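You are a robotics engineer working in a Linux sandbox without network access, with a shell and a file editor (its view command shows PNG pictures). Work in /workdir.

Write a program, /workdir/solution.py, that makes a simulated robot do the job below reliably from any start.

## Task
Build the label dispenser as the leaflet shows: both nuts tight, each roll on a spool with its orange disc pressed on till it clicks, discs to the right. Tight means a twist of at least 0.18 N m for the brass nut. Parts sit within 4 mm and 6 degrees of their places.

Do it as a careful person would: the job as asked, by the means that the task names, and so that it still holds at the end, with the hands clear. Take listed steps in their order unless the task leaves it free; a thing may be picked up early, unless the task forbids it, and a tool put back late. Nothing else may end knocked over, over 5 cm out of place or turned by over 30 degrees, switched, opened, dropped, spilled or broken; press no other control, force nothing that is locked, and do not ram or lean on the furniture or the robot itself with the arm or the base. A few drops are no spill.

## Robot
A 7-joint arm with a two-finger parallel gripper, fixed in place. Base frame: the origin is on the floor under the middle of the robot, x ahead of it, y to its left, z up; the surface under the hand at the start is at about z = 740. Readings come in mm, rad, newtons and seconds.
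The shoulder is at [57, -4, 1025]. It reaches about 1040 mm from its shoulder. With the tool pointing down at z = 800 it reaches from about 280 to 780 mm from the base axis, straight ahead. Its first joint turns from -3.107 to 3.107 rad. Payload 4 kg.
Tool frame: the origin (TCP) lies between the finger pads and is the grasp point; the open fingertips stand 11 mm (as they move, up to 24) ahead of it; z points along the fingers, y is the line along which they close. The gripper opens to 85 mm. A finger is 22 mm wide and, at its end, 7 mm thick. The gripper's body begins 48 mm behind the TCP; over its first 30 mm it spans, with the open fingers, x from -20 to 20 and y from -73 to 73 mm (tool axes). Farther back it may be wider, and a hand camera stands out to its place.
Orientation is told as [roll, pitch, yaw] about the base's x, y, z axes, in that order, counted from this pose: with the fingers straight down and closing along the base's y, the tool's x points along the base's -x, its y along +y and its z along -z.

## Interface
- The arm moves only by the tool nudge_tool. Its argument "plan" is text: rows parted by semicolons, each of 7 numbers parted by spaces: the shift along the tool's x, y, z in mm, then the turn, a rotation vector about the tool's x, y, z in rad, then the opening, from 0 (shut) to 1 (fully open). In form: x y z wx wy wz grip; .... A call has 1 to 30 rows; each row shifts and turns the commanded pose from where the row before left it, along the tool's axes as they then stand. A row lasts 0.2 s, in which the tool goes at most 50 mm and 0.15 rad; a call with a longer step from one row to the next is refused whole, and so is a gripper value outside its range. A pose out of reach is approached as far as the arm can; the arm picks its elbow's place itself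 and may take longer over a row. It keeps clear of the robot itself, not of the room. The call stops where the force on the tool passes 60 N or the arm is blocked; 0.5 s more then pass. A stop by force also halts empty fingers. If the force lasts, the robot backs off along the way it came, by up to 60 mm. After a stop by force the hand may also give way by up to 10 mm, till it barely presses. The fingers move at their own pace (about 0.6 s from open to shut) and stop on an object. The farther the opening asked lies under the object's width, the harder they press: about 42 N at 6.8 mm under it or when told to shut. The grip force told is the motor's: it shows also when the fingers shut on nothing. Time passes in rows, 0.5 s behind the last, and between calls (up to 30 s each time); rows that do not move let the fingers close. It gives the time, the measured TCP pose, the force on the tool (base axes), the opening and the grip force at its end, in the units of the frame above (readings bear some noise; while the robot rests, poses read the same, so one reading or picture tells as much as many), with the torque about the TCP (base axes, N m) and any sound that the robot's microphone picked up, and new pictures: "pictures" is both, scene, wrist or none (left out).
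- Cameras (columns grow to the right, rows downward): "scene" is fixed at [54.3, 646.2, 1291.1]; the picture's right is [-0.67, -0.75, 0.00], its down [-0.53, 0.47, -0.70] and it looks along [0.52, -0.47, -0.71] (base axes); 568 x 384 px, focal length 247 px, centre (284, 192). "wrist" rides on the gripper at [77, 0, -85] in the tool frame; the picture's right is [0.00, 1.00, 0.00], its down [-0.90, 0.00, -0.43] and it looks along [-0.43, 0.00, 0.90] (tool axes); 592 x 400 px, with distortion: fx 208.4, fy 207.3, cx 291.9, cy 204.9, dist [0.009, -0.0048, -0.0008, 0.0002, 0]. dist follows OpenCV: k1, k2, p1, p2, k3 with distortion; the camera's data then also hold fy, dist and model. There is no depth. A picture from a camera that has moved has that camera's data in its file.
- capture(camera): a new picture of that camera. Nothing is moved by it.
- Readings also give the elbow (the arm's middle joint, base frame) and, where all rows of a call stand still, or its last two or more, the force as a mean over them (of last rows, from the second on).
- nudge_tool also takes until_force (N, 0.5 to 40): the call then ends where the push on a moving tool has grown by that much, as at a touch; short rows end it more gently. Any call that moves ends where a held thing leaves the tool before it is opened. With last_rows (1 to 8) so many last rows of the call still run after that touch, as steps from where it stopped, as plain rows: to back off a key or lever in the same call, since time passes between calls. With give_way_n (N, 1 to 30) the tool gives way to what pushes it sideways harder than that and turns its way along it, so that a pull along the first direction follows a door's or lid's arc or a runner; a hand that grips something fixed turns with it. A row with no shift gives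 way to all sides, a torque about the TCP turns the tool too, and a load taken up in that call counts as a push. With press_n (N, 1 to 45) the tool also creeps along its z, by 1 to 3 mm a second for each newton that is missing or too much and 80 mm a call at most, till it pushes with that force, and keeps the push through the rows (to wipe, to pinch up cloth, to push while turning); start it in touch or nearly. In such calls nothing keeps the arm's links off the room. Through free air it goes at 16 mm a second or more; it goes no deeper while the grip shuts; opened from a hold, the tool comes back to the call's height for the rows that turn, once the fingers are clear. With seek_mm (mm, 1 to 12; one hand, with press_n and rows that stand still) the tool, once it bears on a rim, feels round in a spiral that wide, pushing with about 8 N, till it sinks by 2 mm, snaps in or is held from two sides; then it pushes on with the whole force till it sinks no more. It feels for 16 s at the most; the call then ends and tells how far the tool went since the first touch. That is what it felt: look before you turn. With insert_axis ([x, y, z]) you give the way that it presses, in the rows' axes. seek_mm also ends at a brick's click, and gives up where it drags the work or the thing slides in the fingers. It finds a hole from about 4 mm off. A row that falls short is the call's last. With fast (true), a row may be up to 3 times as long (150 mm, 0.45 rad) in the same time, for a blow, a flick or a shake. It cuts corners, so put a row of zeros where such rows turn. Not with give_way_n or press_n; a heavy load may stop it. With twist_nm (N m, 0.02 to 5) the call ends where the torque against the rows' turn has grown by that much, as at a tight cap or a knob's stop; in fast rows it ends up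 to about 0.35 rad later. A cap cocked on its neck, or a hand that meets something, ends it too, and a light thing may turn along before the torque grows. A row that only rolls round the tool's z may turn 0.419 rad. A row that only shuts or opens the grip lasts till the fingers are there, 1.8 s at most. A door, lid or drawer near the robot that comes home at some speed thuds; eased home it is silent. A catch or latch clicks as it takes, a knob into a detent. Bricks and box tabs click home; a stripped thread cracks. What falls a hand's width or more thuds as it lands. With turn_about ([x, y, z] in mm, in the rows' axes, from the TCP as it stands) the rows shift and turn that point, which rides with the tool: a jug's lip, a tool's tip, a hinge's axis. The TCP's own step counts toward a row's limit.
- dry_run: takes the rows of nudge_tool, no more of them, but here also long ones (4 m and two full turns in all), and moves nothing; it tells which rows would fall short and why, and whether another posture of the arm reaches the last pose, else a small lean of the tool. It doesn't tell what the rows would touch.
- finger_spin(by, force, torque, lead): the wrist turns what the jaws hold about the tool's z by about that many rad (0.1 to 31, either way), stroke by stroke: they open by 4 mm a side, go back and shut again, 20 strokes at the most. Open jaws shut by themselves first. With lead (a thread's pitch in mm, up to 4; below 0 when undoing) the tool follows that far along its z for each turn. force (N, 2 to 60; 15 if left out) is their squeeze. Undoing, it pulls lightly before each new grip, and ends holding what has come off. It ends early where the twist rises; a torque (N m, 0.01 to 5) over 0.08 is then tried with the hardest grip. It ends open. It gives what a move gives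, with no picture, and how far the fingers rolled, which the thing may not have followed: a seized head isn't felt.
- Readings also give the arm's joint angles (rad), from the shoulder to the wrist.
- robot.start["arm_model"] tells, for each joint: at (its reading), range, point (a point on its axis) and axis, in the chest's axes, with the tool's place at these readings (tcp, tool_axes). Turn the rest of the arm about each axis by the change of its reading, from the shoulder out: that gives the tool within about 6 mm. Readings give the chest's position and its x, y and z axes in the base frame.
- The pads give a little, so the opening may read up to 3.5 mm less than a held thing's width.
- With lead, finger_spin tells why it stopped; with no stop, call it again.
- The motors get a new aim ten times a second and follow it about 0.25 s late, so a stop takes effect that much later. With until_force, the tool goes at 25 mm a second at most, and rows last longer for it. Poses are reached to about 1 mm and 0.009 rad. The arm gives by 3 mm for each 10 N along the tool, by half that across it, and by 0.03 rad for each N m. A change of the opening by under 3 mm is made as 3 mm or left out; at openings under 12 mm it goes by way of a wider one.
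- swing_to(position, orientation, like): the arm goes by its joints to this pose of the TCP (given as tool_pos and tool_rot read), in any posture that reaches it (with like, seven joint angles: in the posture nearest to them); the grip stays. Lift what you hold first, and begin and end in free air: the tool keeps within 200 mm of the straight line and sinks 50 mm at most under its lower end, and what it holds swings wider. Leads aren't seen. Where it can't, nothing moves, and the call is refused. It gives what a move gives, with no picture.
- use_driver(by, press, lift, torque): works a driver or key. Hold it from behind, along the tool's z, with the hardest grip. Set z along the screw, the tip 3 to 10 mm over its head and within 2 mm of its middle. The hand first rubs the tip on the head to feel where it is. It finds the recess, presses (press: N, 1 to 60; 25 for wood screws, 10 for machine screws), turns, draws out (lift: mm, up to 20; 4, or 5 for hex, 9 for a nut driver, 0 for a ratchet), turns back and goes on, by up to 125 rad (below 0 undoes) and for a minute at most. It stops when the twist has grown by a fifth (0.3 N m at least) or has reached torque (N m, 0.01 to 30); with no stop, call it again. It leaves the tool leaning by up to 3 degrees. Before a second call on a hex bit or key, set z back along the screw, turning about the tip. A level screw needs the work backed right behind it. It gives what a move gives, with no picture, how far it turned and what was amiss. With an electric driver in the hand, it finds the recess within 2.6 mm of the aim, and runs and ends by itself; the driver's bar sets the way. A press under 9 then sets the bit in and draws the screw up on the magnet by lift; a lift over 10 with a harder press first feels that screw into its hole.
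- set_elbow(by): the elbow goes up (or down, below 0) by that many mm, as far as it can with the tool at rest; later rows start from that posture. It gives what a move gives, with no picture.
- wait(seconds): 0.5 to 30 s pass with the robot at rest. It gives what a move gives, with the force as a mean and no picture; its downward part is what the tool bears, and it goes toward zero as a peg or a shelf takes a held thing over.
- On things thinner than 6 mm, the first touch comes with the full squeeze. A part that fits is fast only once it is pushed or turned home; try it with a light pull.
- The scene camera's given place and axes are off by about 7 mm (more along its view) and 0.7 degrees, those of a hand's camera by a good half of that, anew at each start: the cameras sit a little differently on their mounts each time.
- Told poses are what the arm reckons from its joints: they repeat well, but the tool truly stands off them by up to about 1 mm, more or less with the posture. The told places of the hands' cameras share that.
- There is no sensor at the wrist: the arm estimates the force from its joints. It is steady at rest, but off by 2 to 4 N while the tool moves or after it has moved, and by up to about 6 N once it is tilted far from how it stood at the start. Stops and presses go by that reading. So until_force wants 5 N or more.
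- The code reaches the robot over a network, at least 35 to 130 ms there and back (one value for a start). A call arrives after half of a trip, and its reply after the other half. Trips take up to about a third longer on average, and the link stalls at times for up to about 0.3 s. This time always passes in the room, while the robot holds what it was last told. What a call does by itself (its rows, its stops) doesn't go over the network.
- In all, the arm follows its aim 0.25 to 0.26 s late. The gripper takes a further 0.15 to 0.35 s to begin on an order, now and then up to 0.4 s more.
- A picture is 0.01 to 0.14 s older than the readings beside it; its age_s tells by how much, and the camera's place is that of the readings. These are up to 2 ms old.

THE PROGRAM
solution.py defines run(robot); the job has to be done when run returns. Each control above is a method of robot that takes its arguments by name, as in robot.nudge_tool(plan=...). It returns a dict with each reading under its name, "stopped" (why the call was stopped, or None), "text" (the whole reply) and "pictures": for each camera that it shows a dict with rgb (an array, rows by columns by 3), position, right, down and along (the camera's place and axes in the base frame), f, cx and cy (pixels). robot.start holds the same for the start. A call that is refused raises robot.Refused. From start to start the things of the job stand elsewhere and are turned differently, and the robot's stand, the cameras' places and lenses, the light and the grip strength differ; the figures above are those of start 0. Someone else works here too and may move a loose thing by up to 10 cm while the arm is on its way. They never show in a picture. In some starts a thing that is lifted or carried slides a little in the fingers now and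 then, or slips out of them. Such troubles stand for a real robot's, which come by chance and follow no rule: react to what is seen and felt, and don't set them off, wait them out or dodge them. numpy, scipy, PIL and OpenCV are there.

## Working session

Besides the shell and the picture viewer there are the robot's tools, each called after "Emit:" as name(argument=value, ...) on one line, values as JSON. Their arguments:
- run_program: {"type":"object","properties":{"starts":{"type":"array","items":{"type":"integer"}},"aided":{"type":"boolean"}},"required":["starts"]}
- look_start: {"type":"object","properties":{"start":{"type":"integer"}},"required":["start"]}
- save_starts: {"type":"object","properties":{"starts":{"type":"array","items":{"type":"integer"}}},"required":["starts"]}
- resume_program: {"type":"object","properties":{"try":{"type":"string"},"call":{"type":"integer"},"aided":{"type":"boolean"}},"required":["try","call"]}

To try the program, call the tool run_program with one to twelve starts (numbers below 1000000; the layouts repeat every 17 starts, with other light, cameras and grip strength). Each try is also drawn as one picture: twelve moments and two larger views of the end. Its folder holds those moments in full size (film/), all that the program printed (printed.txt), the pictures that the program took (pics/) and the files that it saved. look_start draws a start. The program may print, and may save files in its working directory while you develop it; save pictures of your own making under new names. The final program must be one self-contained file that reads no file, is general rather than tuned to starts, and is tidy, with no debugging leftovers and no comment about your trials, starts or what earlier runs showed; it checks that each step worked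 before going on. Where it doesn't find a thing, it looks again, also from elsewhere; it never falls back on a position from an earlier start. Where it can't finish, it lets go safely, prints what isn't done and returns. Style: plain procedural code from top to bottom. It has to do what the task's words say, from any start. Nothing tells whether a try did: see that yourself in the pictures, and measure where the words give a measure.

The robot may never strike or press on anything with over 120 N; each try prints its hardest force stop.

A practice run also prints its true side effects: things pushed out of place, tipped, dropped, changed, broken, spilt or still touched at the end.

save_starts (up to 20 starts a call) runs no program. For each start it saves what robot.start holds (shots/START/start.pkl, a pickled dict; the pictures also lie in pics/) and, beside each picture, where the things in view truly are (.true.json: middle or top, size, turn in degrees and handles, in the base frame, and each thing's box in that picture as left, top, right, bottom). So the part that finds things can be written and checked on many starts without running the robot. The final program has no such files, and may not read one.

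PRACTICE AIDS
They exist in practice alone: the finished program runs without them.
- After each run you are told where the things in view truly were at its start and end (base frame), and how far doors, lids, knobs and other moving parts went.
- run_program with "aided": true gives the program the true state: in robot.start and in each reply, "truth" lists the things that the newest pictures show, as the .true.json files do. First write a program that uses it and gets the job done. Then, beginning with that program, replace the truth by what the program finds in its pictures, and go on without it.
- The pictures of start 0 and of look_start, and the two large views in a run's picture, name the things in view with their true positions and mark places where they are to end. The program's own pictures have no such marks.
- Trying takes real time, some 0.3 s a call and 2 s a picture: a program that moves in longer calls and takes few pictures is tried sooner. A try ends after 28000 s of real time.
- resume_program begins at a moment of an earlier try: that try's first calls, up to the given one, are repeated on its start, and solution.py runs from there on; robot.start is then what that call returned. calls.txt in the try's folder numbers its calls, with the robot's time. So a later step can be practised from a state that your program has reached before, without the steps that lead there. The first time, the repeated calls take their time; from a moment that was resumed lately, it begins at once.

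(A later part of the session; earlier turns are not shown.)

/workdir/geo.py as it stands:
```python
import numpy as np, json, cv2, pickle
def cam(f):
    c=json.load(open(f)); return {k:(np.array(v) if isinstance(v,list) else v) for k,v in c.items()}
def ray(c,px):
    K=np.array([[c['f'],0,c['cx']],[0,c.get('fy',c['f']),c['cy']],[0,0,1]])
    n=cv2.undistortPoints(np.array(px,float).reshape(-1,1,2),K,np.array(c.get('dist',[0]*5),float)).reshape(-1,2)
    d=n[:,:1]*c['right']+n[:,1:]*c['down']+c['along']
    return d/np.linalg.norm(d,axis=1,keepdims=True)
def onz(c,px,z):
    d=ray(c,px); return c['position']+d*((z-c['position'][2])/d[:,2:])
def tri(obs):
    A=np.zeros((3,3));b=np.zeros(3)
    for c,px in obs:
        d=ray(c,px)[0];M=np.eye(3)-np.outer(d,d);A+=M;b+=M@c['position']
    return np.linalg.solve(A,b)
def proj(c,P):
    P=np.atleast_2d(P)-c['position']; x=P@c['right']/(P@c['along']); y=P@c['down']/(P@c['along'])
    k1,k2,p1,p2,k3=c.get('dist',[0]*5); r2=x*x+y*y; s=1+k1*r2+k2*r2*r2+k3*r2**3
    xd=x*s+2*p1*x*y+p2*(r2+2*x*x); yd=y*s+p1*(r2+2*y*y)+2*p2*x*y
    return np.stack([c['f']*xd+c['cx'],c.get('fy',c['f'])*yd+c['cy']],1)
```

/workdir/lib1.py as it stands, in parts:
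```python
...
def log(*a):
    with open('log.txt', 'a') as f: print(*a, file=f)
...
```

View /workdir/tmp/a.png

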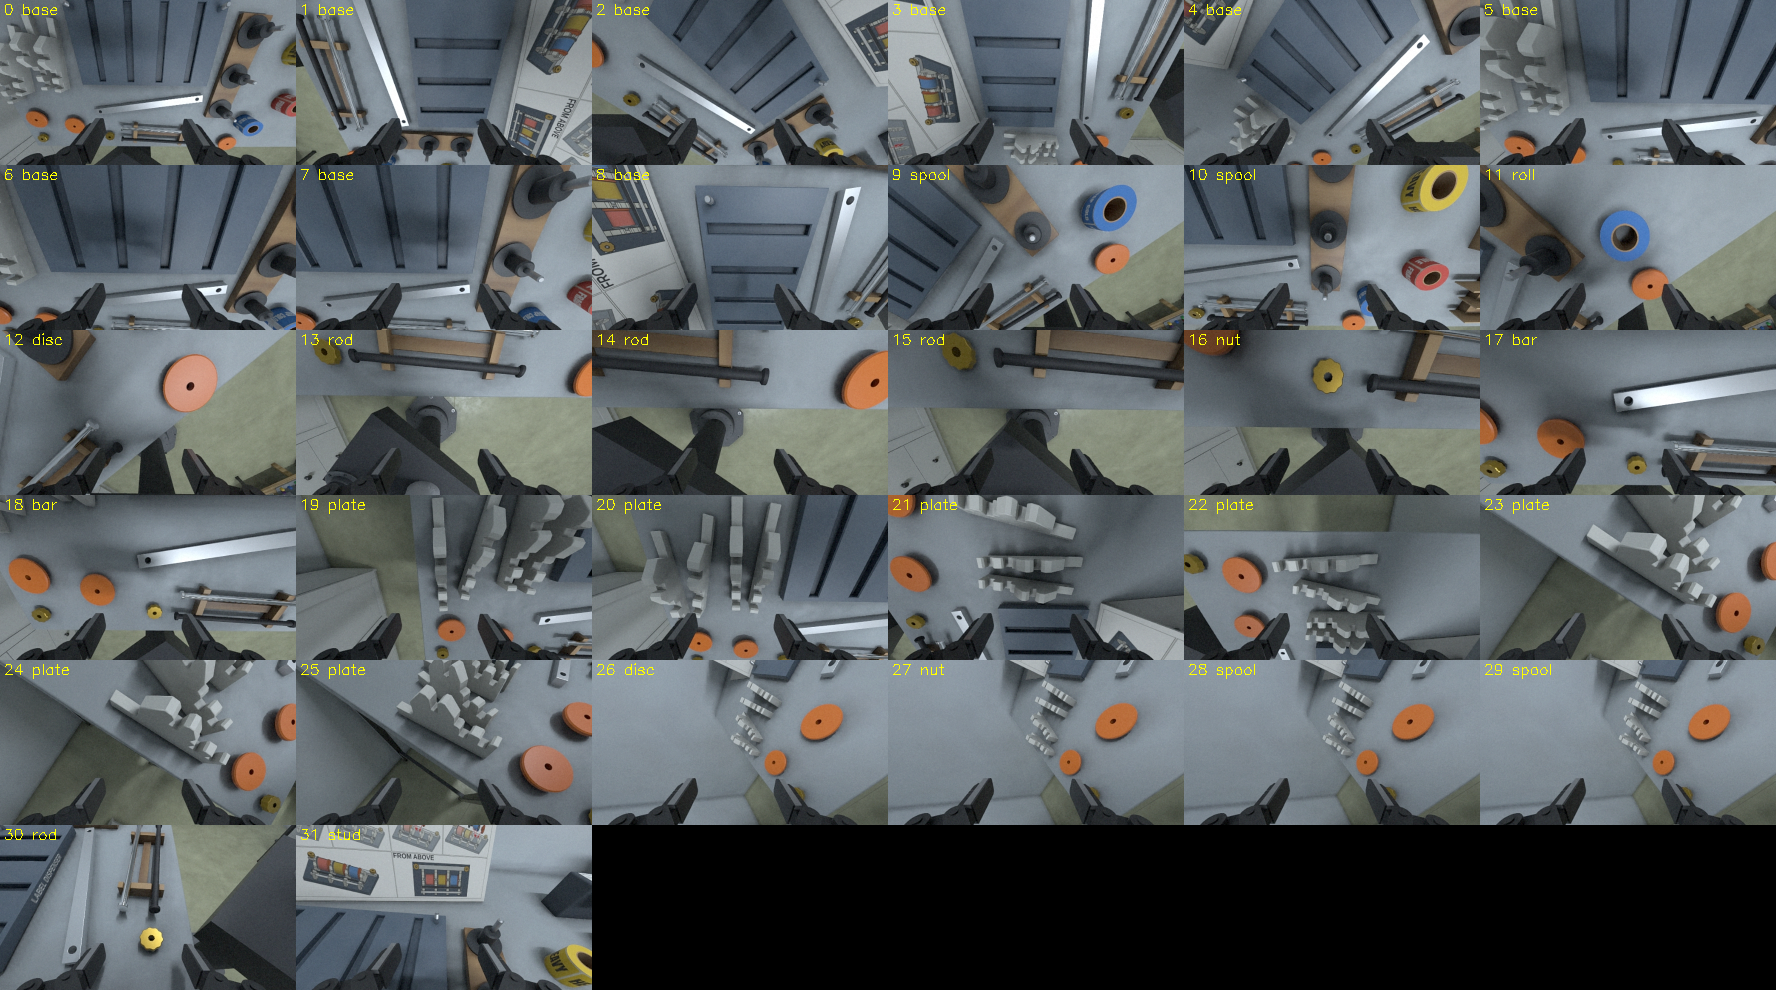

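```bash
cd /workdir && grep -v '^go\|^tool_\|^force\|^wrist_t\|^gripper_w\|^grasp_f\|^joint an\|^elbow\|^chest\|SHORT clock' runs/006_start0/log.txt | cut -c1-250 | sort | uniq -c | sort -rn | head; cat >> geo.py <<'EOF'
def ortho(c,O,a,b,xr,yr,res):
    X,Y=np.meshgrid(np.arange(xr[0],xr[1],res),np.arange(yr[1],yr[0],-res))
    P=np.array(O,float)+X[...,None]*a+Y[...,None]*b
    px=proj(c,P.reshape(-1,3)).reshape(X.shape+(2,)).astype('float32')
    return cv2.remap(np.ascontiguousarray(c['rgb'][:,:,::-1]),px[...,0],px[...,1],cv2.INTER_CUBIC)
def grid(im,xr,yr,res,step=10):
    im=(255*(im/255.)**0.7).astype('uint8'); o=im.copy()
    for x in range(int(np.ceil(xr[0]/step))*step,int(xr[1]),step):
        i=int(round((x-xr[0])/res)); cv2.line(o,(i,0),(i,im.shape[0]),(0,255,255),1); cv2.putText(im,str(x),(i+1,10),0,0.33,(0,255,255),1); cv2.putText(o,str(x),(i+1,10),0,0.33,(0,255,255),1)
    for y in range(int(np.ceil(yr[0]/step))*step,int(yr[1]),step):
        i=int(round((yr[1]-y)/res)); cv2.line(o,(0,i),(im.shape[1],i),(0,255,255),1); cv2.putText(im,str(y),(1,i-1),0,0.33,(0,255,255),1);cv2.putText(o,str(y),(1,i-1),0,0.33,(0,255,255),1)
    return cv2.addWeighted(im,0.8,o,0.2,0)
def load(run): return pickle.load(open(f'runs/{run}/shots.pkl','rb'))
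def flat(a): return np.array([np.cos(a), np.sin(a), 0.])
Z=np.array([0,0,1.])
EOF
python3 - <<'EOF'
from geo import *
sh=load('006_start0')
u=flat(np.radians(-45));v=flat(np.radians(45))
ims=[grid(ortho(sh[i]['pic'],[469,405,754],u,v,(-170,170),(-100,100),0.4),(-170,170),(-100,100),0.4,20) for i in (0,1,3,8)]
cv2.imwrite('tmp/a.png',np.vstack([np.hstack(ims[:2]),np.hstack(ims[2:])]))
EOF
```

```text
      3 joints allow a turn about the tool's z of: [1.222, -4.712]
      2 joints allow a turn about the tool's z of: [5.236, -0.873]
      2 joints allow a turn about the tool's z of: [4.014, -0.524]
      2 joints allow a turn about the tool's z of: [3.665, -0.175]
      2 joints allow a turn about the tool's z of: [1.222, -4.887]
      1 out of reach, approached as far as the arm can: row 20 (row 20: joint 4, 6 at its end (1 is at the shoulder); short by 7.0 mm and 0.14 rad)
      1 out of reach, approached as far as the arm can: row 2 (row 2: joint 4 at its end (1 is at the shoulder); short by 31.0 mm and 0.0 rad)
      1 out of reach, approached as far as the arm can: row 2 (row 2: joint 4 at its end (1 is at the shoulder); short by 23.0 mm and 0.0 rad)
      1 out of reach, approached as far as the arm can: row 2 (row 2: joint 4 at its end (1 is at the shoulder); short by 12.0 mm and 0.0 rad)
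      1 out of reach, approached as far as the arm can: row 13 (row 13: the arm would meet the robot's body; short by 5.0 mm and 0.14 rad)
```

View /workdir/tmp/a.png

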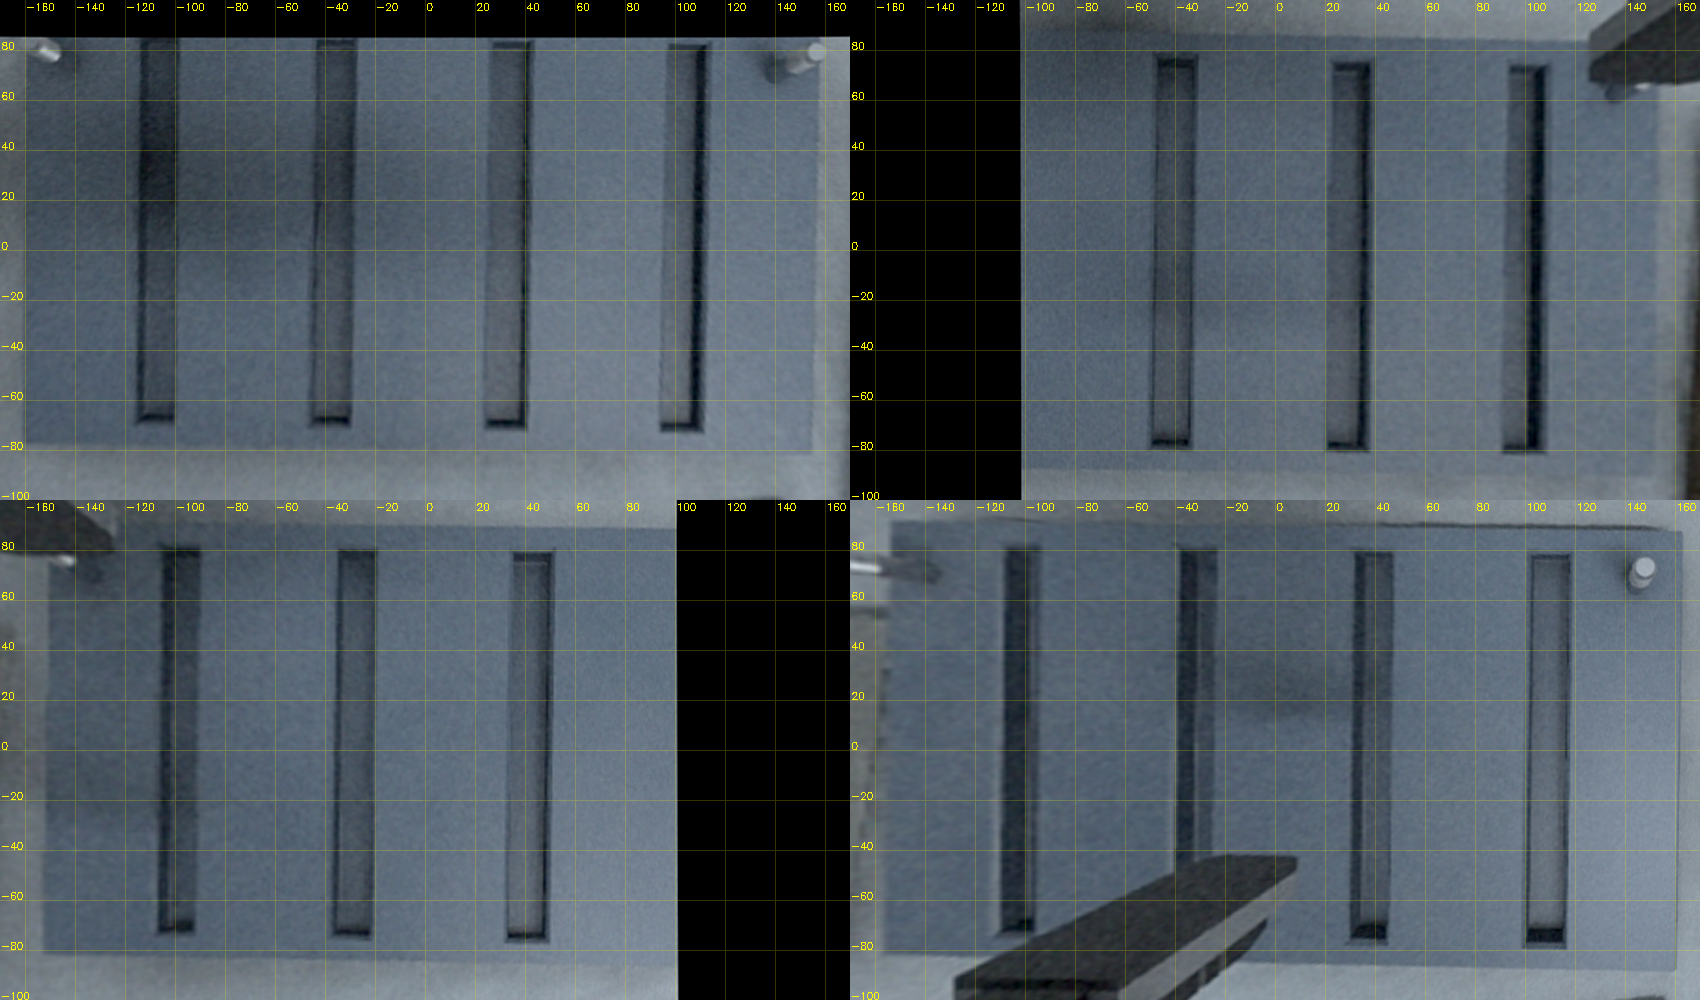

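```bash
cd /workdir && cat > vis.py <<'EOF'
import numpy as np, cv2, pickle
from scipy.spatial.transform import Rotation as Rot
Z=np.array([0,0,1.])
def Rv(v): return cv2.Rodrigues(np.array(v,float))[0]
def flat(a): return np.array([np.cos(a), np.sin(a), 0.])
def make_view(pic):
    v=dict(pic); A=np.stack([pic['right'],pic['down'],pic['along']],1); U,_,Vt=np.linalg.svd(A); v['A']=U@Vt
    v['lum']=np.log(cv2.GaussianBlur(pic['rgb'].astype('float32'),(0,0),0.6)+12)
    return v
def campose(v,cal): return v['position']+v['A']@cal[:3], v['A']@Rv(cal[3:6])
def project(v,P,cal):
    c,A=campose(v,cal); X=(P-c)@A; x,y=X[:,0]/X[:,2],X[:,1]/X[:,2]
    k1,k2,p1,p2,k3=v.get('dist',[0]*5); r2=x*x+y*y; s=1+k1*r2+k2*r2*r2
    g=1+(cal[6] if len(cal)>6 else 0)
    o=cal[7:9] if len(cal)>7 else [0,0]
    return np.stack([g*v['f']*(x*s+2*p1*x*y+p2*(r2+2*x*x))+v['cx']+o[0],g*v.get('fy',v['f'])*(y*s+p1*(r2+2*y*y)+2*p2*x*y)+v['cy']+o[1]],1)
def sample(im,px):
    px=px.astype('float32'); sh=px.shape[:-1]; px=px.reshape(sh[0],-1,2)
    return cv2.remap(im,px[...,0],px[...,1],cv2.INTER_LINEAR,borderMode=cv2.BORDER_REPLICATE).reshape(sh+im.shape[2:])
def match(v,P,T,pol,cal,reach):
    a=project(v,P,cal); t=project(v,P+T*0.2,cal)-a; t/=np.linalg.norm(t,axis=1,keepdims=True)+1e-9; n=t[:,::-1]*[1,-1]
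    s=np.arange(-reach-1,reach+1.01,0.5)
    prof=sample(v['lum'],a[:,None,None]+s[:,None,None]*n[:,None,None]+np.array([-1.5,0,1.5])[:,None]*t[:,None,None]).mean(2)
    g=prof[:,2:]-prof[:,:-2]; s=s[1:-1]
    m=np.where(pol[:,None]==0,np.sqrt((g**2).mean(2)),g.mean(2)*pol[:,None])
    peak=(m[:,1:-1]>=m[:,:-2])&(m[:,1:-1]>m[:,2:])
    sc=np.where(peak,np.sqrt(np.clip(m[:,1:-1],0,0.15))*np.exp(-0.5*(s[1:-1]/reach)**2*2),0); k=sc.argmax(1)+1; i=np.arange(len(P))
    l,c,r=m[i,k-1],m[i,k],m[i,k+1]; d=s[k]+0.25*(r-l)/np.maximum(2*c-l-r,1e-6)
    h,w=v['lum'].shape[:2]
    seen=(a>3).all(1)&(a<[w-4,h-4]).all(1)&~((a[:,1]>228)&(abs(a[:,0]-296)>70))&(a[:,1]<340)
    ok=seen&(c>0.02)&(sc.max(1)>0)
    return n,(n*a).sum(1)+d,ok*np.clip(c/0.06,0,1),seen
def fit(views,model,x,cal,sx,scal=None,reaches=(8,5,3,2,2),verbose=True):
    """model(x,campos)->P,T,pol,vis"""
    nx=len(x); z=np.r_[x,cal]; z0=z.copy(); sig=np.r_[sx,np.zeros(len(cal)) if scal is None else scal]; free=np.nonzero(sig)[0]
    for reach in reaches:
        M=[]
        for v in views:
            P,T,pol,vis=model(z[:nx],campose(v,z[nx:])[0]); n,d,w,seen=match(v,P,T,pol,z[nx:],reach); M.append((n,d,w*vis))
        def res(z): return np.concatenate([(n*project(v,model(z[:nx],campose(v,z[nx:])[0])[0],z[nx:])).sum(1)-d for v,(n,d,w) in zip(views,M)])
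        w0=np.concatenate([m[2] for m in M]); r=res(z)
        J=np.stack([(res(z+np.eye(len(z))[i]*sig[i]*1e-3)-r)*1e3 for i in free],1); dz=np.zeros(len(free)); pr=(z-z0)[free]/sig[free]
        for _ in range(8):
            e=r+J@dz; w=w0/(1+(e/(0.2*reach))**2)**2
            H=J.T@(J*w[:,None])+np.eye(len(free)); dz=-np.linalg.solve(H,J.T@(w*r)+pr)
        z[free]+=dz*sig[free]
    e=r+J@dz
    if verbose: print('n',(w0>0).sum(),'med',np.median(abs(e[w0>0])).round(3),'inl',(abs(e[w0>0])<0.7).mean().round(2))
    return z[:nx],z[nx:]
def seg(a,b,n,pol=0):
    a,b=np.array(a,float),np.array(b,float); k=(np.arange(n)+1)/(n+1)
    return np.c_[a+(b-a)*k[:,None],np.tile((b-a)/np.linalg.norm(b-a),(n,1)),np.full(n,pol)]
def ring(c,r,n,pol=0):
    a=np.arange(n)*2*np.pi/n
    return np.c_[c[0]+r*np.cos(a),c[1]+r*np.sin(a),np.full(n,c[2]),-np.sin(a),np.cos(a),0*a,np.full(n,pol)]
def rect(x0,y0,x1,y1,z,nx,ny,pol=0):
    return np.vstack([seg([x0,y0,z],[x1,y0,z],nx,pol),seg([x1,y0,z],[x1,y1,z],ny,pol),seg([x1,y1,z],[x0,y1,z],nx,pol),seg([x0,y1,z],[x0,y0,z],ny,pol)])
def place(E,p,R,vis=None): return E[:,:3]@R.T+p,E[:,3:6]@R.T,E[:,6],np.ones(len(E)) if vis is None else vis
def draw(v,P,cal,sc=3,crop=None,gamma=0.7):
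    im=cv2.resize((255*(v['rgb'][:,:,::-1]/255.)**gamma).astype('uint8'),None,fx=sc,fy=sc,interpolation=cv2.INTER_CUBIC)
    a=(project(v,P,cal)+0.5)*sc-0.5
    for q in a:
        if abs(q).max()<5000: cv2.circle(im,(int(round(q[0])),int(round(q[1]))),1,(0,0,255),-1)
    if crop:
        c=np.clip(a.mean(0).astype(int),crop//2,np.array(im.shape[1::-1])-crop//2); im=im[c[1]-crop//2:c[1]+crop//2,c[0]-crop//2:c[0]+crop//2]
    return im
def fixed(v,cal):
    c,A=campose(v,cal); d=dict(v); d.update(position=c,right=A[:,0],down=A[:,1],along=A[:,2]); return d
def load(run): return pickle.load(open(f'runs/{run}/shots.pkl','rb'))
np.set_printoptions(suppress=True,precision=3,linewidth=170)
EOF
python3 - <<'EOF'
from vis import *
sh=load('006_start0'); V=[make_view(s['pic']) for s in sh]
def model(x,c):
    px,py,yaw,z,w,L,pitch,v0=x
    E=np.vstack([rect(k*pitch-w/2,v0-L/2,k*pitch+w/2,v0+L/2,0,3,16,-1) for k in (-1.5,-.5,.5,1.5)])
    return place(E,[px,py,z],Rv(Z*yaw))
x0=np.array([469,405,np.radians(-45),754,16.5,154,70,0])
for pol in (1,-1):
    def model(x,c):
        px,py,yaw,z,w,L,pitch,v0=x
        E=np.vstack([rect(k*pitch-w/2,v0-L/2,k*pitch+w/2,v0+L/2,0,3,16,pol) for k in (-1.5,-.5,.5,1.5)])
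        return place(E,[px,py,z],Rv(Z*yaw))
    x,cal=fit(V[:9],model,x0,np.zeros(6),[5,5,.03,3,1,3,1,0],[4,4,4,.01,.01,.01],(10,8,6,4,3,2,2))
    print(x,np.degrees(x[2]),cal[:3],np.degrees(cal[3:]))
    x,cal=fit(V[:9],model,x,np.r_[cal,0,0,0],[5,5,.03,3,1,3,1,0],[4,4,4,.01,.01,.01,.02,2,2],(3,2,2))
    print(x,np.degrees(x[2]),cal[:3],np.degrees(cal[3:6]),cal[6:])
EOF
```

```text
n 752 med 0.206 inl 0.84
[469.1   405.407  -0.789 753.098  13.483 150.083  69.027   0.   ] -45.20675730403889 [1.927 4.956 0.492] [-0.432  0.278 -0.593]
n 761 med 0.197 inl 0.85
[469.074 405.34   -0.788 752.881  13.218 149.683  69.025   0.   ] -45.16304067748064 [ 1.925  4.608 -0.228] [-0.575  0.323 -0.624] [0.005 0.12  0.414]
n 1090 med 0.314 inl 0.78
[468.95  404.824  -0.79  755.467  15.491 151.661  68.875   0.   ] -45.285181434916026 [1.933 3.587 4.502] [-0.328  0.264 -0.484]
n 1098 med 0.296 inl 0.79
[468.933 404.839  -0.79  755.868  15.385 151.586  68.906   0.   ] -45.27782090915691 [2.127 3.266 5.061] [-0.203  0.211 -0.507] [-0.004 -0.02  -0.971]
```

```bash
cd /workdir && python3 - <<'EOF'
from vis import *
sh=load('006_start0')
def cr(i,x0,y0,w,h,s): 
    im=cv2.resize(sh[i]['pic']['rgb'][y0:y0+h,x0:x0+w,::-1],None,fx=s,fy=s,interpolation=cv2.INTER_CUBIC); return np.clip(255*(im/170.)**0.75,0,255).astype('uint8')
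a=[cr(6,130,130,200,100,4),cr(8,190,30,200,100,4),cr(8,300,90,200,100,4),cr(31,130,160,200,100,4),cr(30,0,20,200,100,4),cr(30,100,200,200,100,4)]
cv2.imwrite('tmp/a.png',np.vstack([np.hstack(a[i:i+2]) for i in (0,2,4)]))
EOF
```

```text
(no output)
```

View /workdir/tmp/a.png

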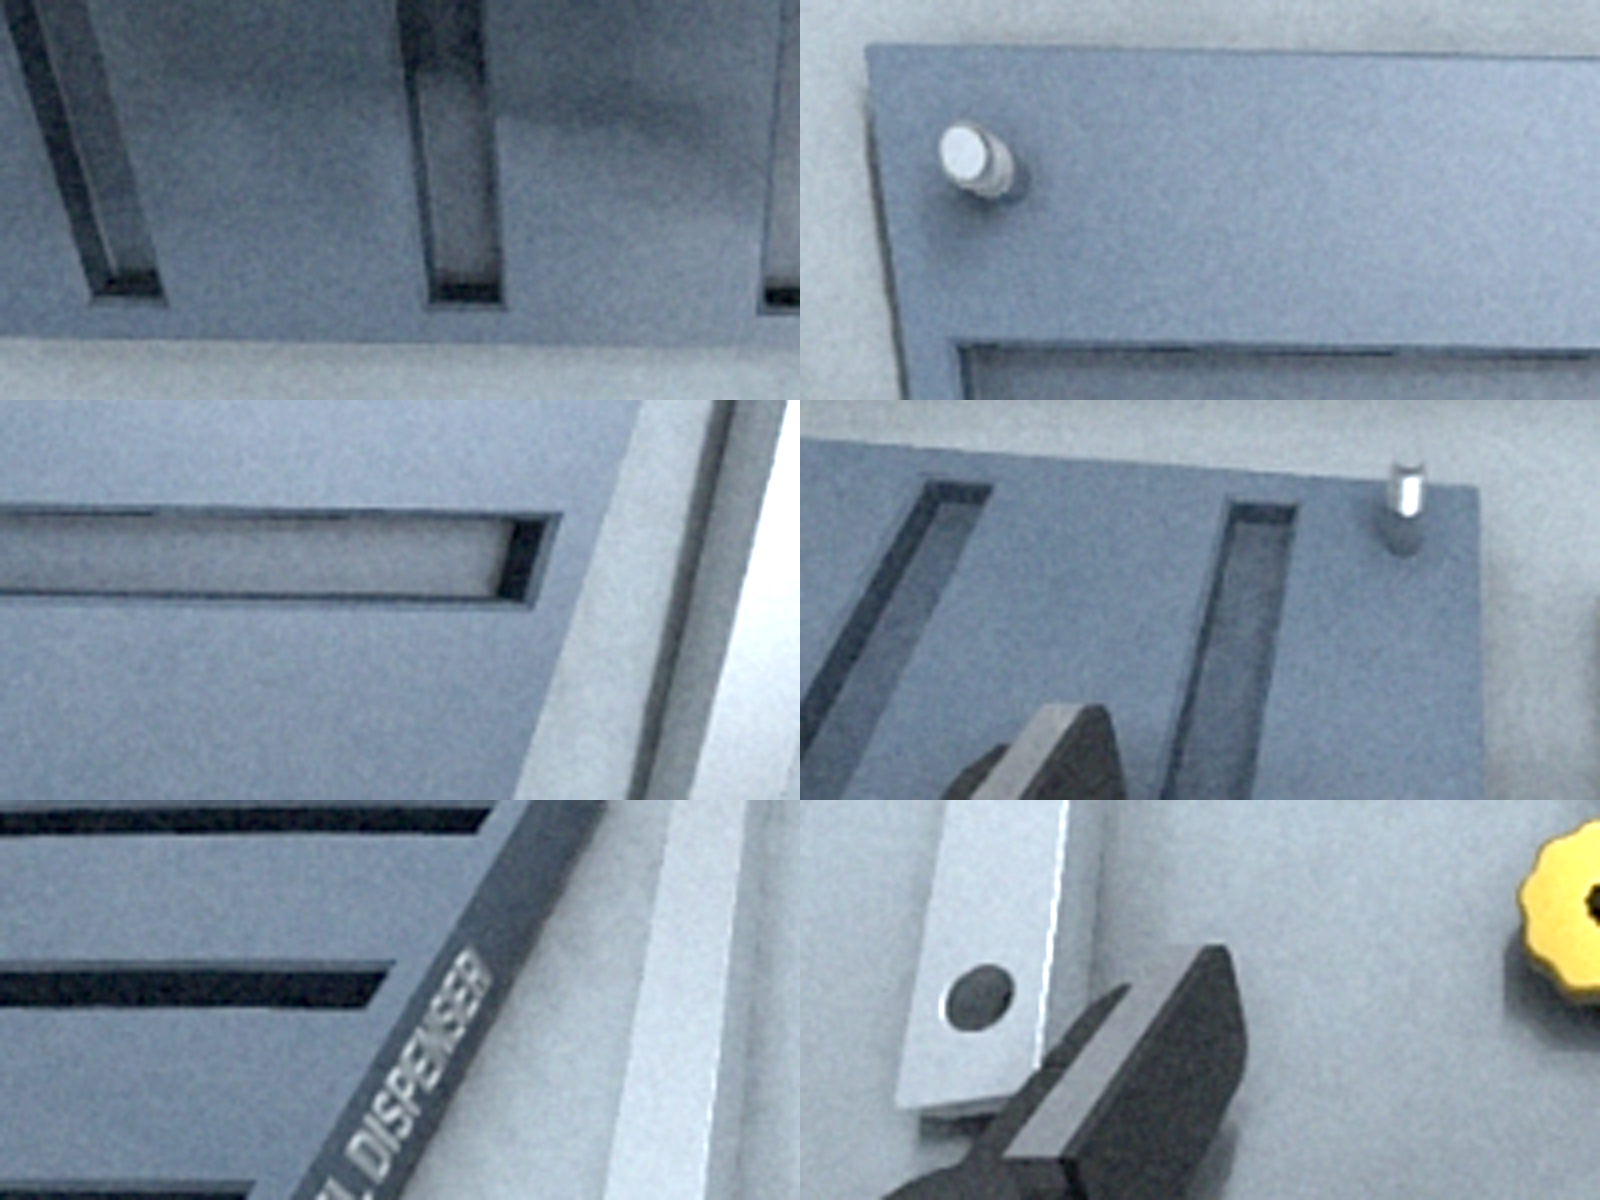

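```bash
cd /workdir && cat > t1.py <<'EOF'
from vis import *
import geo
sh=load('006_start0'); V=[make_view(s['pic']) for s in sh]
print(geo.onz(fixed(V[12],np.array([2,4,2,0,0,0.])),[[380,112]],756))
def outline(c,p,R,h):
    cl=R.T@(c-p); E=rect(-155,-85,155,85,h,30,16,1)
    out=np.c_[E[:,4],-E[:,3]]; vis=((cl[:2]-E[:,:2])*out).sum(1)<-5
    return place(E,p,R,vis)
def disc(c,p,r):
    E=ring([0,0,0],r,36); cl=c-p; vis=((cl[:2]-E[:,:2])*E[:,:2]).sum(1)<0
    return place(E,p,np.eye(3),vis)
def model(x,c):
    L=[outline(c,np.r_[x[:2],740],Rv(Z*x[2]),x[3])]+[disc(c,np.r_[x[5+2*i:7+2*i],756],x[4]) for i in range(3)]
    return [np.concatenate(a) for a in zip(*L)]
if __name__=='__main__':
    x0=np.array([469,405,np.radians(-45.2),14,29,106,495,165,404,468,3.])
    x0[-2:]=geo.onz(fixed(V[12],np.array([2,4,2,0,0,0.])),[[380,112]],756)[0,:2]
    x,cal=fit(V[:27]+V[30:],model,x0,np.array([2,4,2,-.007,.005,-.01]),[5,5,.03,3,1]+[3]*6,[4,4,4,.01,.01,.01],(6,4,3,2,2))
    print(x,np.degrees(x[2]),cal[:3],np.degrees(cal[3:]))
    x2,cal2=fit(V[:27]+V[30:],model,x,np.r_[cal,0,0,0],[5,5,.03,3,1]+[3]*6,[4,4,4,.01,.01,.01,.02,2,2],(3,2,2))
    print(x2,np.degrees(x2[2]),cal2[:3],np.degrees(cal2[3:6]),cal2[6:])
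    pickle.dump((x,cal),open('tmp/cal0.pkl','wb'))
    for i in list(range(12))+[18,20,21,30,31]:
        print(i,end=' '); _,c=fit([V[i]],model,x,cal,np.zeros(len(x)),[1,1,1,.001,.001,.001],(3,2),False); print(V[i]['A']@(c-cal)[:3],end='')
        print()
EOF
python3 t1.py
```

```text
[[462.959   4.859 756.   ]]
n 490 med 0.296 inl 0.76
[470.541 406.137  -0.79   12.559  28.711 105.702 494.561 164.95  403.879 462.487   6.161] -45.270109266064864 [1.668 2.753 3.646] [-0.572  0.249 -0.532]
n 497 med 0.261 inl 0.76
[470.815 406.184  -0.791  12.092  28.705 105.69  494.661 164.886 403.841 462.424   6.174] -45.33057784683496 [1.737 2.561 4.321] [-0.474  0.233 -0.523] [-0.004 -0.012 -0.571]
0 [-0.106  0.252  0.179]
1 [-0.102 -0.093 -0.048]
2 [ 0.051 -0.043  0.049]
3 [-0.011 -0.056 -0.011]
4 [-0.115  0.     0.201]
5 [ 0.027  0.047 -0.019]
6 [-0.045  0.051  0.049]
7 [ 0.002  0.007 -0.005]
8 [ 0.    -0.003 -0.018]
9 [-0.035  0.048 -0.061]
10 [ 0.11  -0.071  0.05 ]
11 [-0.007 -0.163  0.063]
18 [ 0.089 -0.045  0.086]
20 [ 0.032 -0.008 -0.076]
21 [-0.037  0.127 -0.068]
30 [0. 0. 0.]
31 [ 0.02  -0.02   0.004]
```

```bash
cd /workdir && python3 - <<'EOF'
from t1 import *
x,cal=pickle.load(open('tmp/cal0.pkl','rb'))
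ims=[]
for i in (1,8,10,31):
    P,T,pol,vis=model(x,campose(V[i],cal)[0]); ims.append(draw(V[i],P[vis>0],cal,1.5)[:450])
cv2.imwrite('tmp/a.png',np.vstack([np.hstack(ims[:2]),np.hstack(ims[2:])]))
EOF
```

```text
[[462.959   4.859 756.   ]]
```

View /workdir/tmp/a.png

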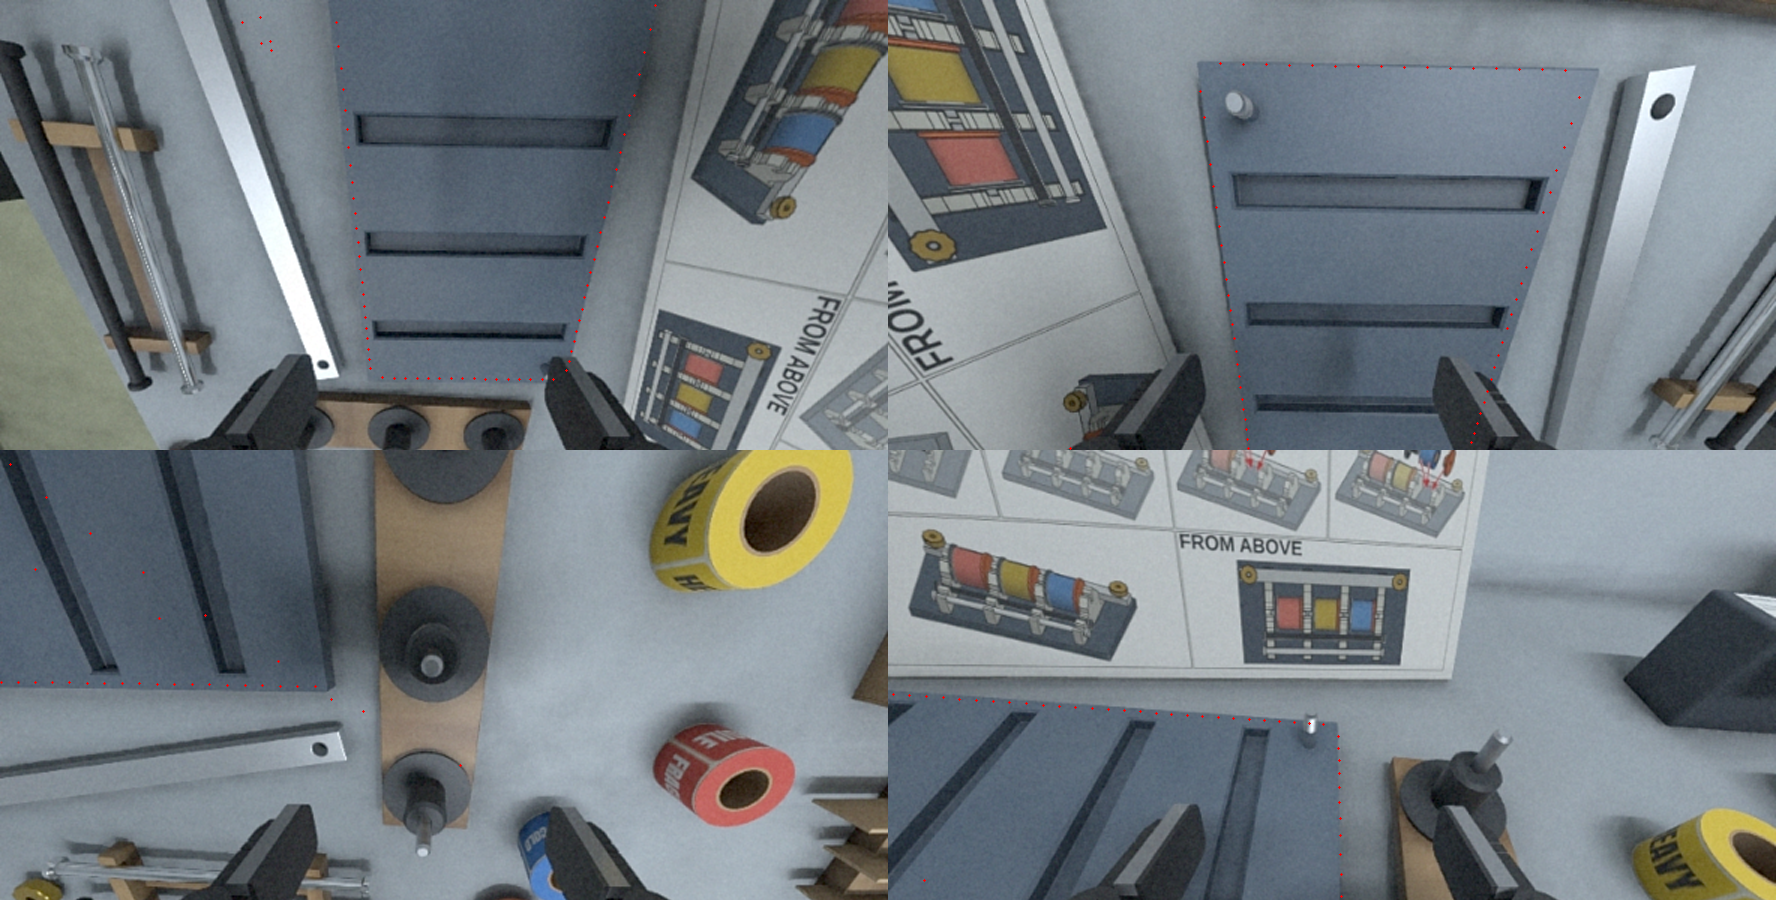

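```bash
cd /workdir && python3 - <<'EOF'
import re
s=open('vis.py').read()
s=s.replace("x,y=X[:,0]/X[:,2],X[:,1]/X[:,2]","x,y=(X[:,:2]/np.maximum(X[:,2:],0.45*np.hypot(X[:,:1],X[:,1:2]))).T")
open('vis.py','w').write(s)
s=open('t1.py').read()
s=s.replace("np.radians(-45.2),14,29","np.radians(-45.2),17,29").replace("np.array([2,4,2,-.007,.005,-.01])","np.array([1.7,2.7,3.6,-.01,.004,-.01])").replace("(6,4,3,2,2)","(8,6,4,3,2,2)").replace("[1,1,1,.001,.001,.001]","[3,3,3,.0005,.0005,.0005]")
open('t1.py','w').write(s)
EOF
python3 t1.py
```

```text
[[462.959   4.859 756.   ]]
n 447 med 0.271 inl 0.79
[469.427 405.964  -0.792  15.37   28.719 105.72  494.659 164.872 403.843 462.412   6.115] -45.36904149166258 [1.955 2.466 3.671] [-0.669  0.184 -0.521]
n 451 med 0.267 inl 0.79
[469.441 406.035  -0.792  15.218  28.687 105.685 494.733 164.838 403.893 462.311   6.143] -45.37514701329164 [1.815 2.537 4.054] [-0.675  0.181 -0.497] [-0.002 -0.166  0.135]
0 [-0.736  0.178  0.559]
1 [ 0.02  -0.094  0.038]
2 [-0.069 -0.484  0.356]
3 [-0.051  0.01   0.052]
4 [-0.225 -0.138 -0.188]
5 [ 0.033 -0.018 -0.019]
6 [-0.579 -0.297 -0.054]
7 [-0.858 -0.753  0.593]
8 [-0.131 -0.017  0.347]
9 [-0.008 -0.046 -0.01 ]
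10 [ 0.342  0.106 -0.069]
11 [-0.175 -0.189 -0.013]
18 [ 0.159 -0.065  0.246]
20 [ 0.016 -0.683 -0.559]
21 [ 0.013  0.202 -0.017]
30 [0. 0. 0.]
31 [-0.088  0.099 -0.01 ]
```

```bash
cd /workdir && sed -i 's/rect(-155,-85,155,85,h,30,16,1)/rect(-155,-85,155,85,h,30,16,-1)/' t1.py && python3 t1.py
```

```text
[[462.959   4.859 756.   ]]
n 889 med 0.214 inl 0.88
[468.949 404.891  -0.791  17.64   28.636 105.679 494.469 164.935 403.731 462.451   5.863] -45.29266255434215 [1.986 2.929 3.669] [-0.545  0.222 -0.519]
n 891 med 0.205 inl 0.88
[468.979 404.912  -0.79   17.673  28.613 105.669 494.552 164.882 403.711 462.41    5.934] -45.28941971046388 [1.899 2.9   4.136] [-0.496  0.21  -0.517] [-0.003 -0.163 -0.2  ]
0 [ 0.137 -0.143  0.233]
1 [-0.098 -0.289 -0.567]
2 [ 0.207 -0.069 -0.237]
3 [ 0.095  0.043 -0.111]
4 [-0.097  0.027  0.242]
5 [-0.028  0.233 -0.002]
6 [0.25  0.102 0.083]
7 [ 0.026  0.053 -0.038]
8 [-0.653 -0.987 -1.57 ]
9 [ 0.014 -0.135 -0.257]
10 [ 0.073 -0.261  0.056]
11 [-0.171 -0.355 -0.254]
18 [ 0.007 -0.013  0.009]
20 [-0.05  -0.577 -0.318]
21 [-0.072  0.036 -0.078]
30 [0. 0. 0.]
31 [ 0.462 -0.526  0.045]
```

```bash
cd /workdir && cat > t2.py <<'EOF'
from vis import *
import geo
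from geo import ortho,grid
sh=load('006_start0'); V=[make_view(s['pic']) for s in sh]
xb,cal=pickle.load(open('tmp/cal0.pkl','rb')); F=[fixed(v,cal) for v in V]
def show(i,O,a,b,xr,yr,res,step=10): return grid(ortho(F[i],O,a,b,xr,yr,res),xr,yr,res,step)
def out(ims,cols,f='tmp/a.png'):
    h=max(i.shape[0] for i in ims);w=max(i.shape[1] for i in ims)
    ims=[cv2.copyMakeBorder(i,0,h-i.shape[0],0,w-i.shape[1],cv2.BORDER_CONSTANT) for i in ims]
    while len(ims)%cols: ims.append(np.zeros_like(ims[0]))
    cv2.imwrite(f,np.vstack([np.hstack(ims[i:i+cols]) for i in range(0,len(ims),cols)]))
EOF
python3 - <<'EOF'
from t2 import *
def model(x,c):
    z,w,L,pitch,v0=x
    E=np.vstack([rect(k*pitch-w/2,v0-L/2,k*pitch+w/2,v0+L/2,z,3,16,-1) for k in (-1.5,-.5,.5,1.5)])
    R=Rv(Z*xb[2]); cl=R.T@(c-[xb[0],xb[1],740]); o=np.c_[E[:,4],-E[:,3]]; vis=((cl[:2]-E[:,:2])*o).sum(1)>10
    return place(E,[xb[0],xb[1],740],R,vis)
print(fit(V[:9],model,np.array([17.5,16,152,68.5,0]),cal,[3,1,3,1,1],None,(4,3,2,2))[0])
a=np.radians(-41); u=flat(a); v=flat(a+np.pi/2); O=np.array([187,609,740.])-7*u
out([show(i,O,v,Z,(-90,90),(-10,70),0.2) for i in (25,23,24)]+[show(20,np.array([187,609,740.])+7*u,v,Z,(-90,90),(-10,70),0.2)],2)
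EOF
```

```text
n 393 med 0.255 inl 0.88
[ 18.474  17.666 152.     68.905  -0.   ]
```

View /workdir/tmp/a.png

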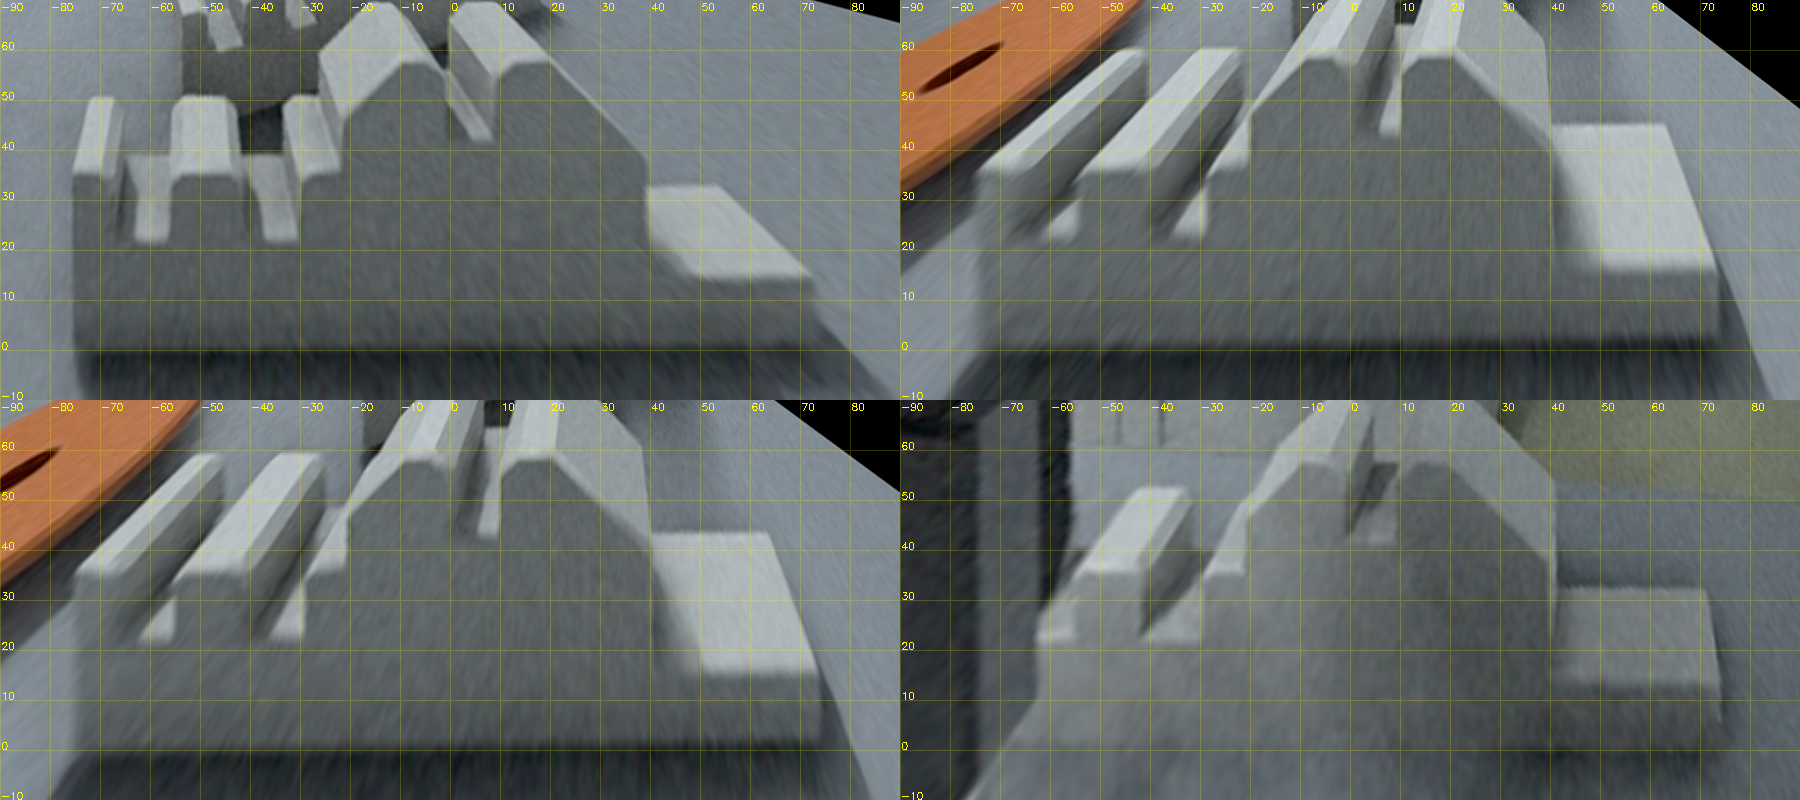

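```bash
cd /workdir && cat >> t2.py <<'EOF'
def sideon(i,p,xr,yr,res=0.15,step=5):
    p=np.array([p[0],p[1],740.]); d=p-F[i]['position']; d[2]=0; d/=np.linalg.norm(d)
    return show(i,p,np.cross(d,Z),Z,xr,yr,res,step)
EOF
python3 - <<'EOF'
from t2 import *
X=np.array([1.,0,0]);Y=np.array([0,1.,0])
u=flat(xb[2]);v=flat(xb[2]+np.pi/2);B=np.array([xb[0],xb[1],740])
out([sideon(31,[643,270],(-35,35),(-5,80),0.2),sideon(1,[576,210],(-35,35),(-5,80),0.2),sideon(31,B+141*u+68*v,(-35,35),(-5,80),0.2),show(8,B+45*Z,u,v,(110,170),(35,100),0.2,5),
 show(9,[510,150,813],X,Y,(-35,35),(-35,35),0.2,5),show(11,[540,46,780],X,Y,(-35,35),(-35,35),0.2,5),show(12,[462.4,5.9,756],X,Y,(-35,35),(-35,35),0.2,5),show(16,[204,301,755],X,Y,(-35,35),(-35,35),0.2,5),
 show(17,[371,298,752],flat(np.radians(-36)),flat(np.radians(54)),(-165,-95),(-35,35),0.2,5),show(16,[306,181,757],flat(np.radians(-49)),flat(np.radians(41)),(-135,-65),(-35,35),0.2,5),sideon(26,[165,404],(-35,35),(-25,45),0.2),sideon(30,[204,301],(-35,35),(-25,45),0.2)],4)
EOF
```

```text
(no output)
```

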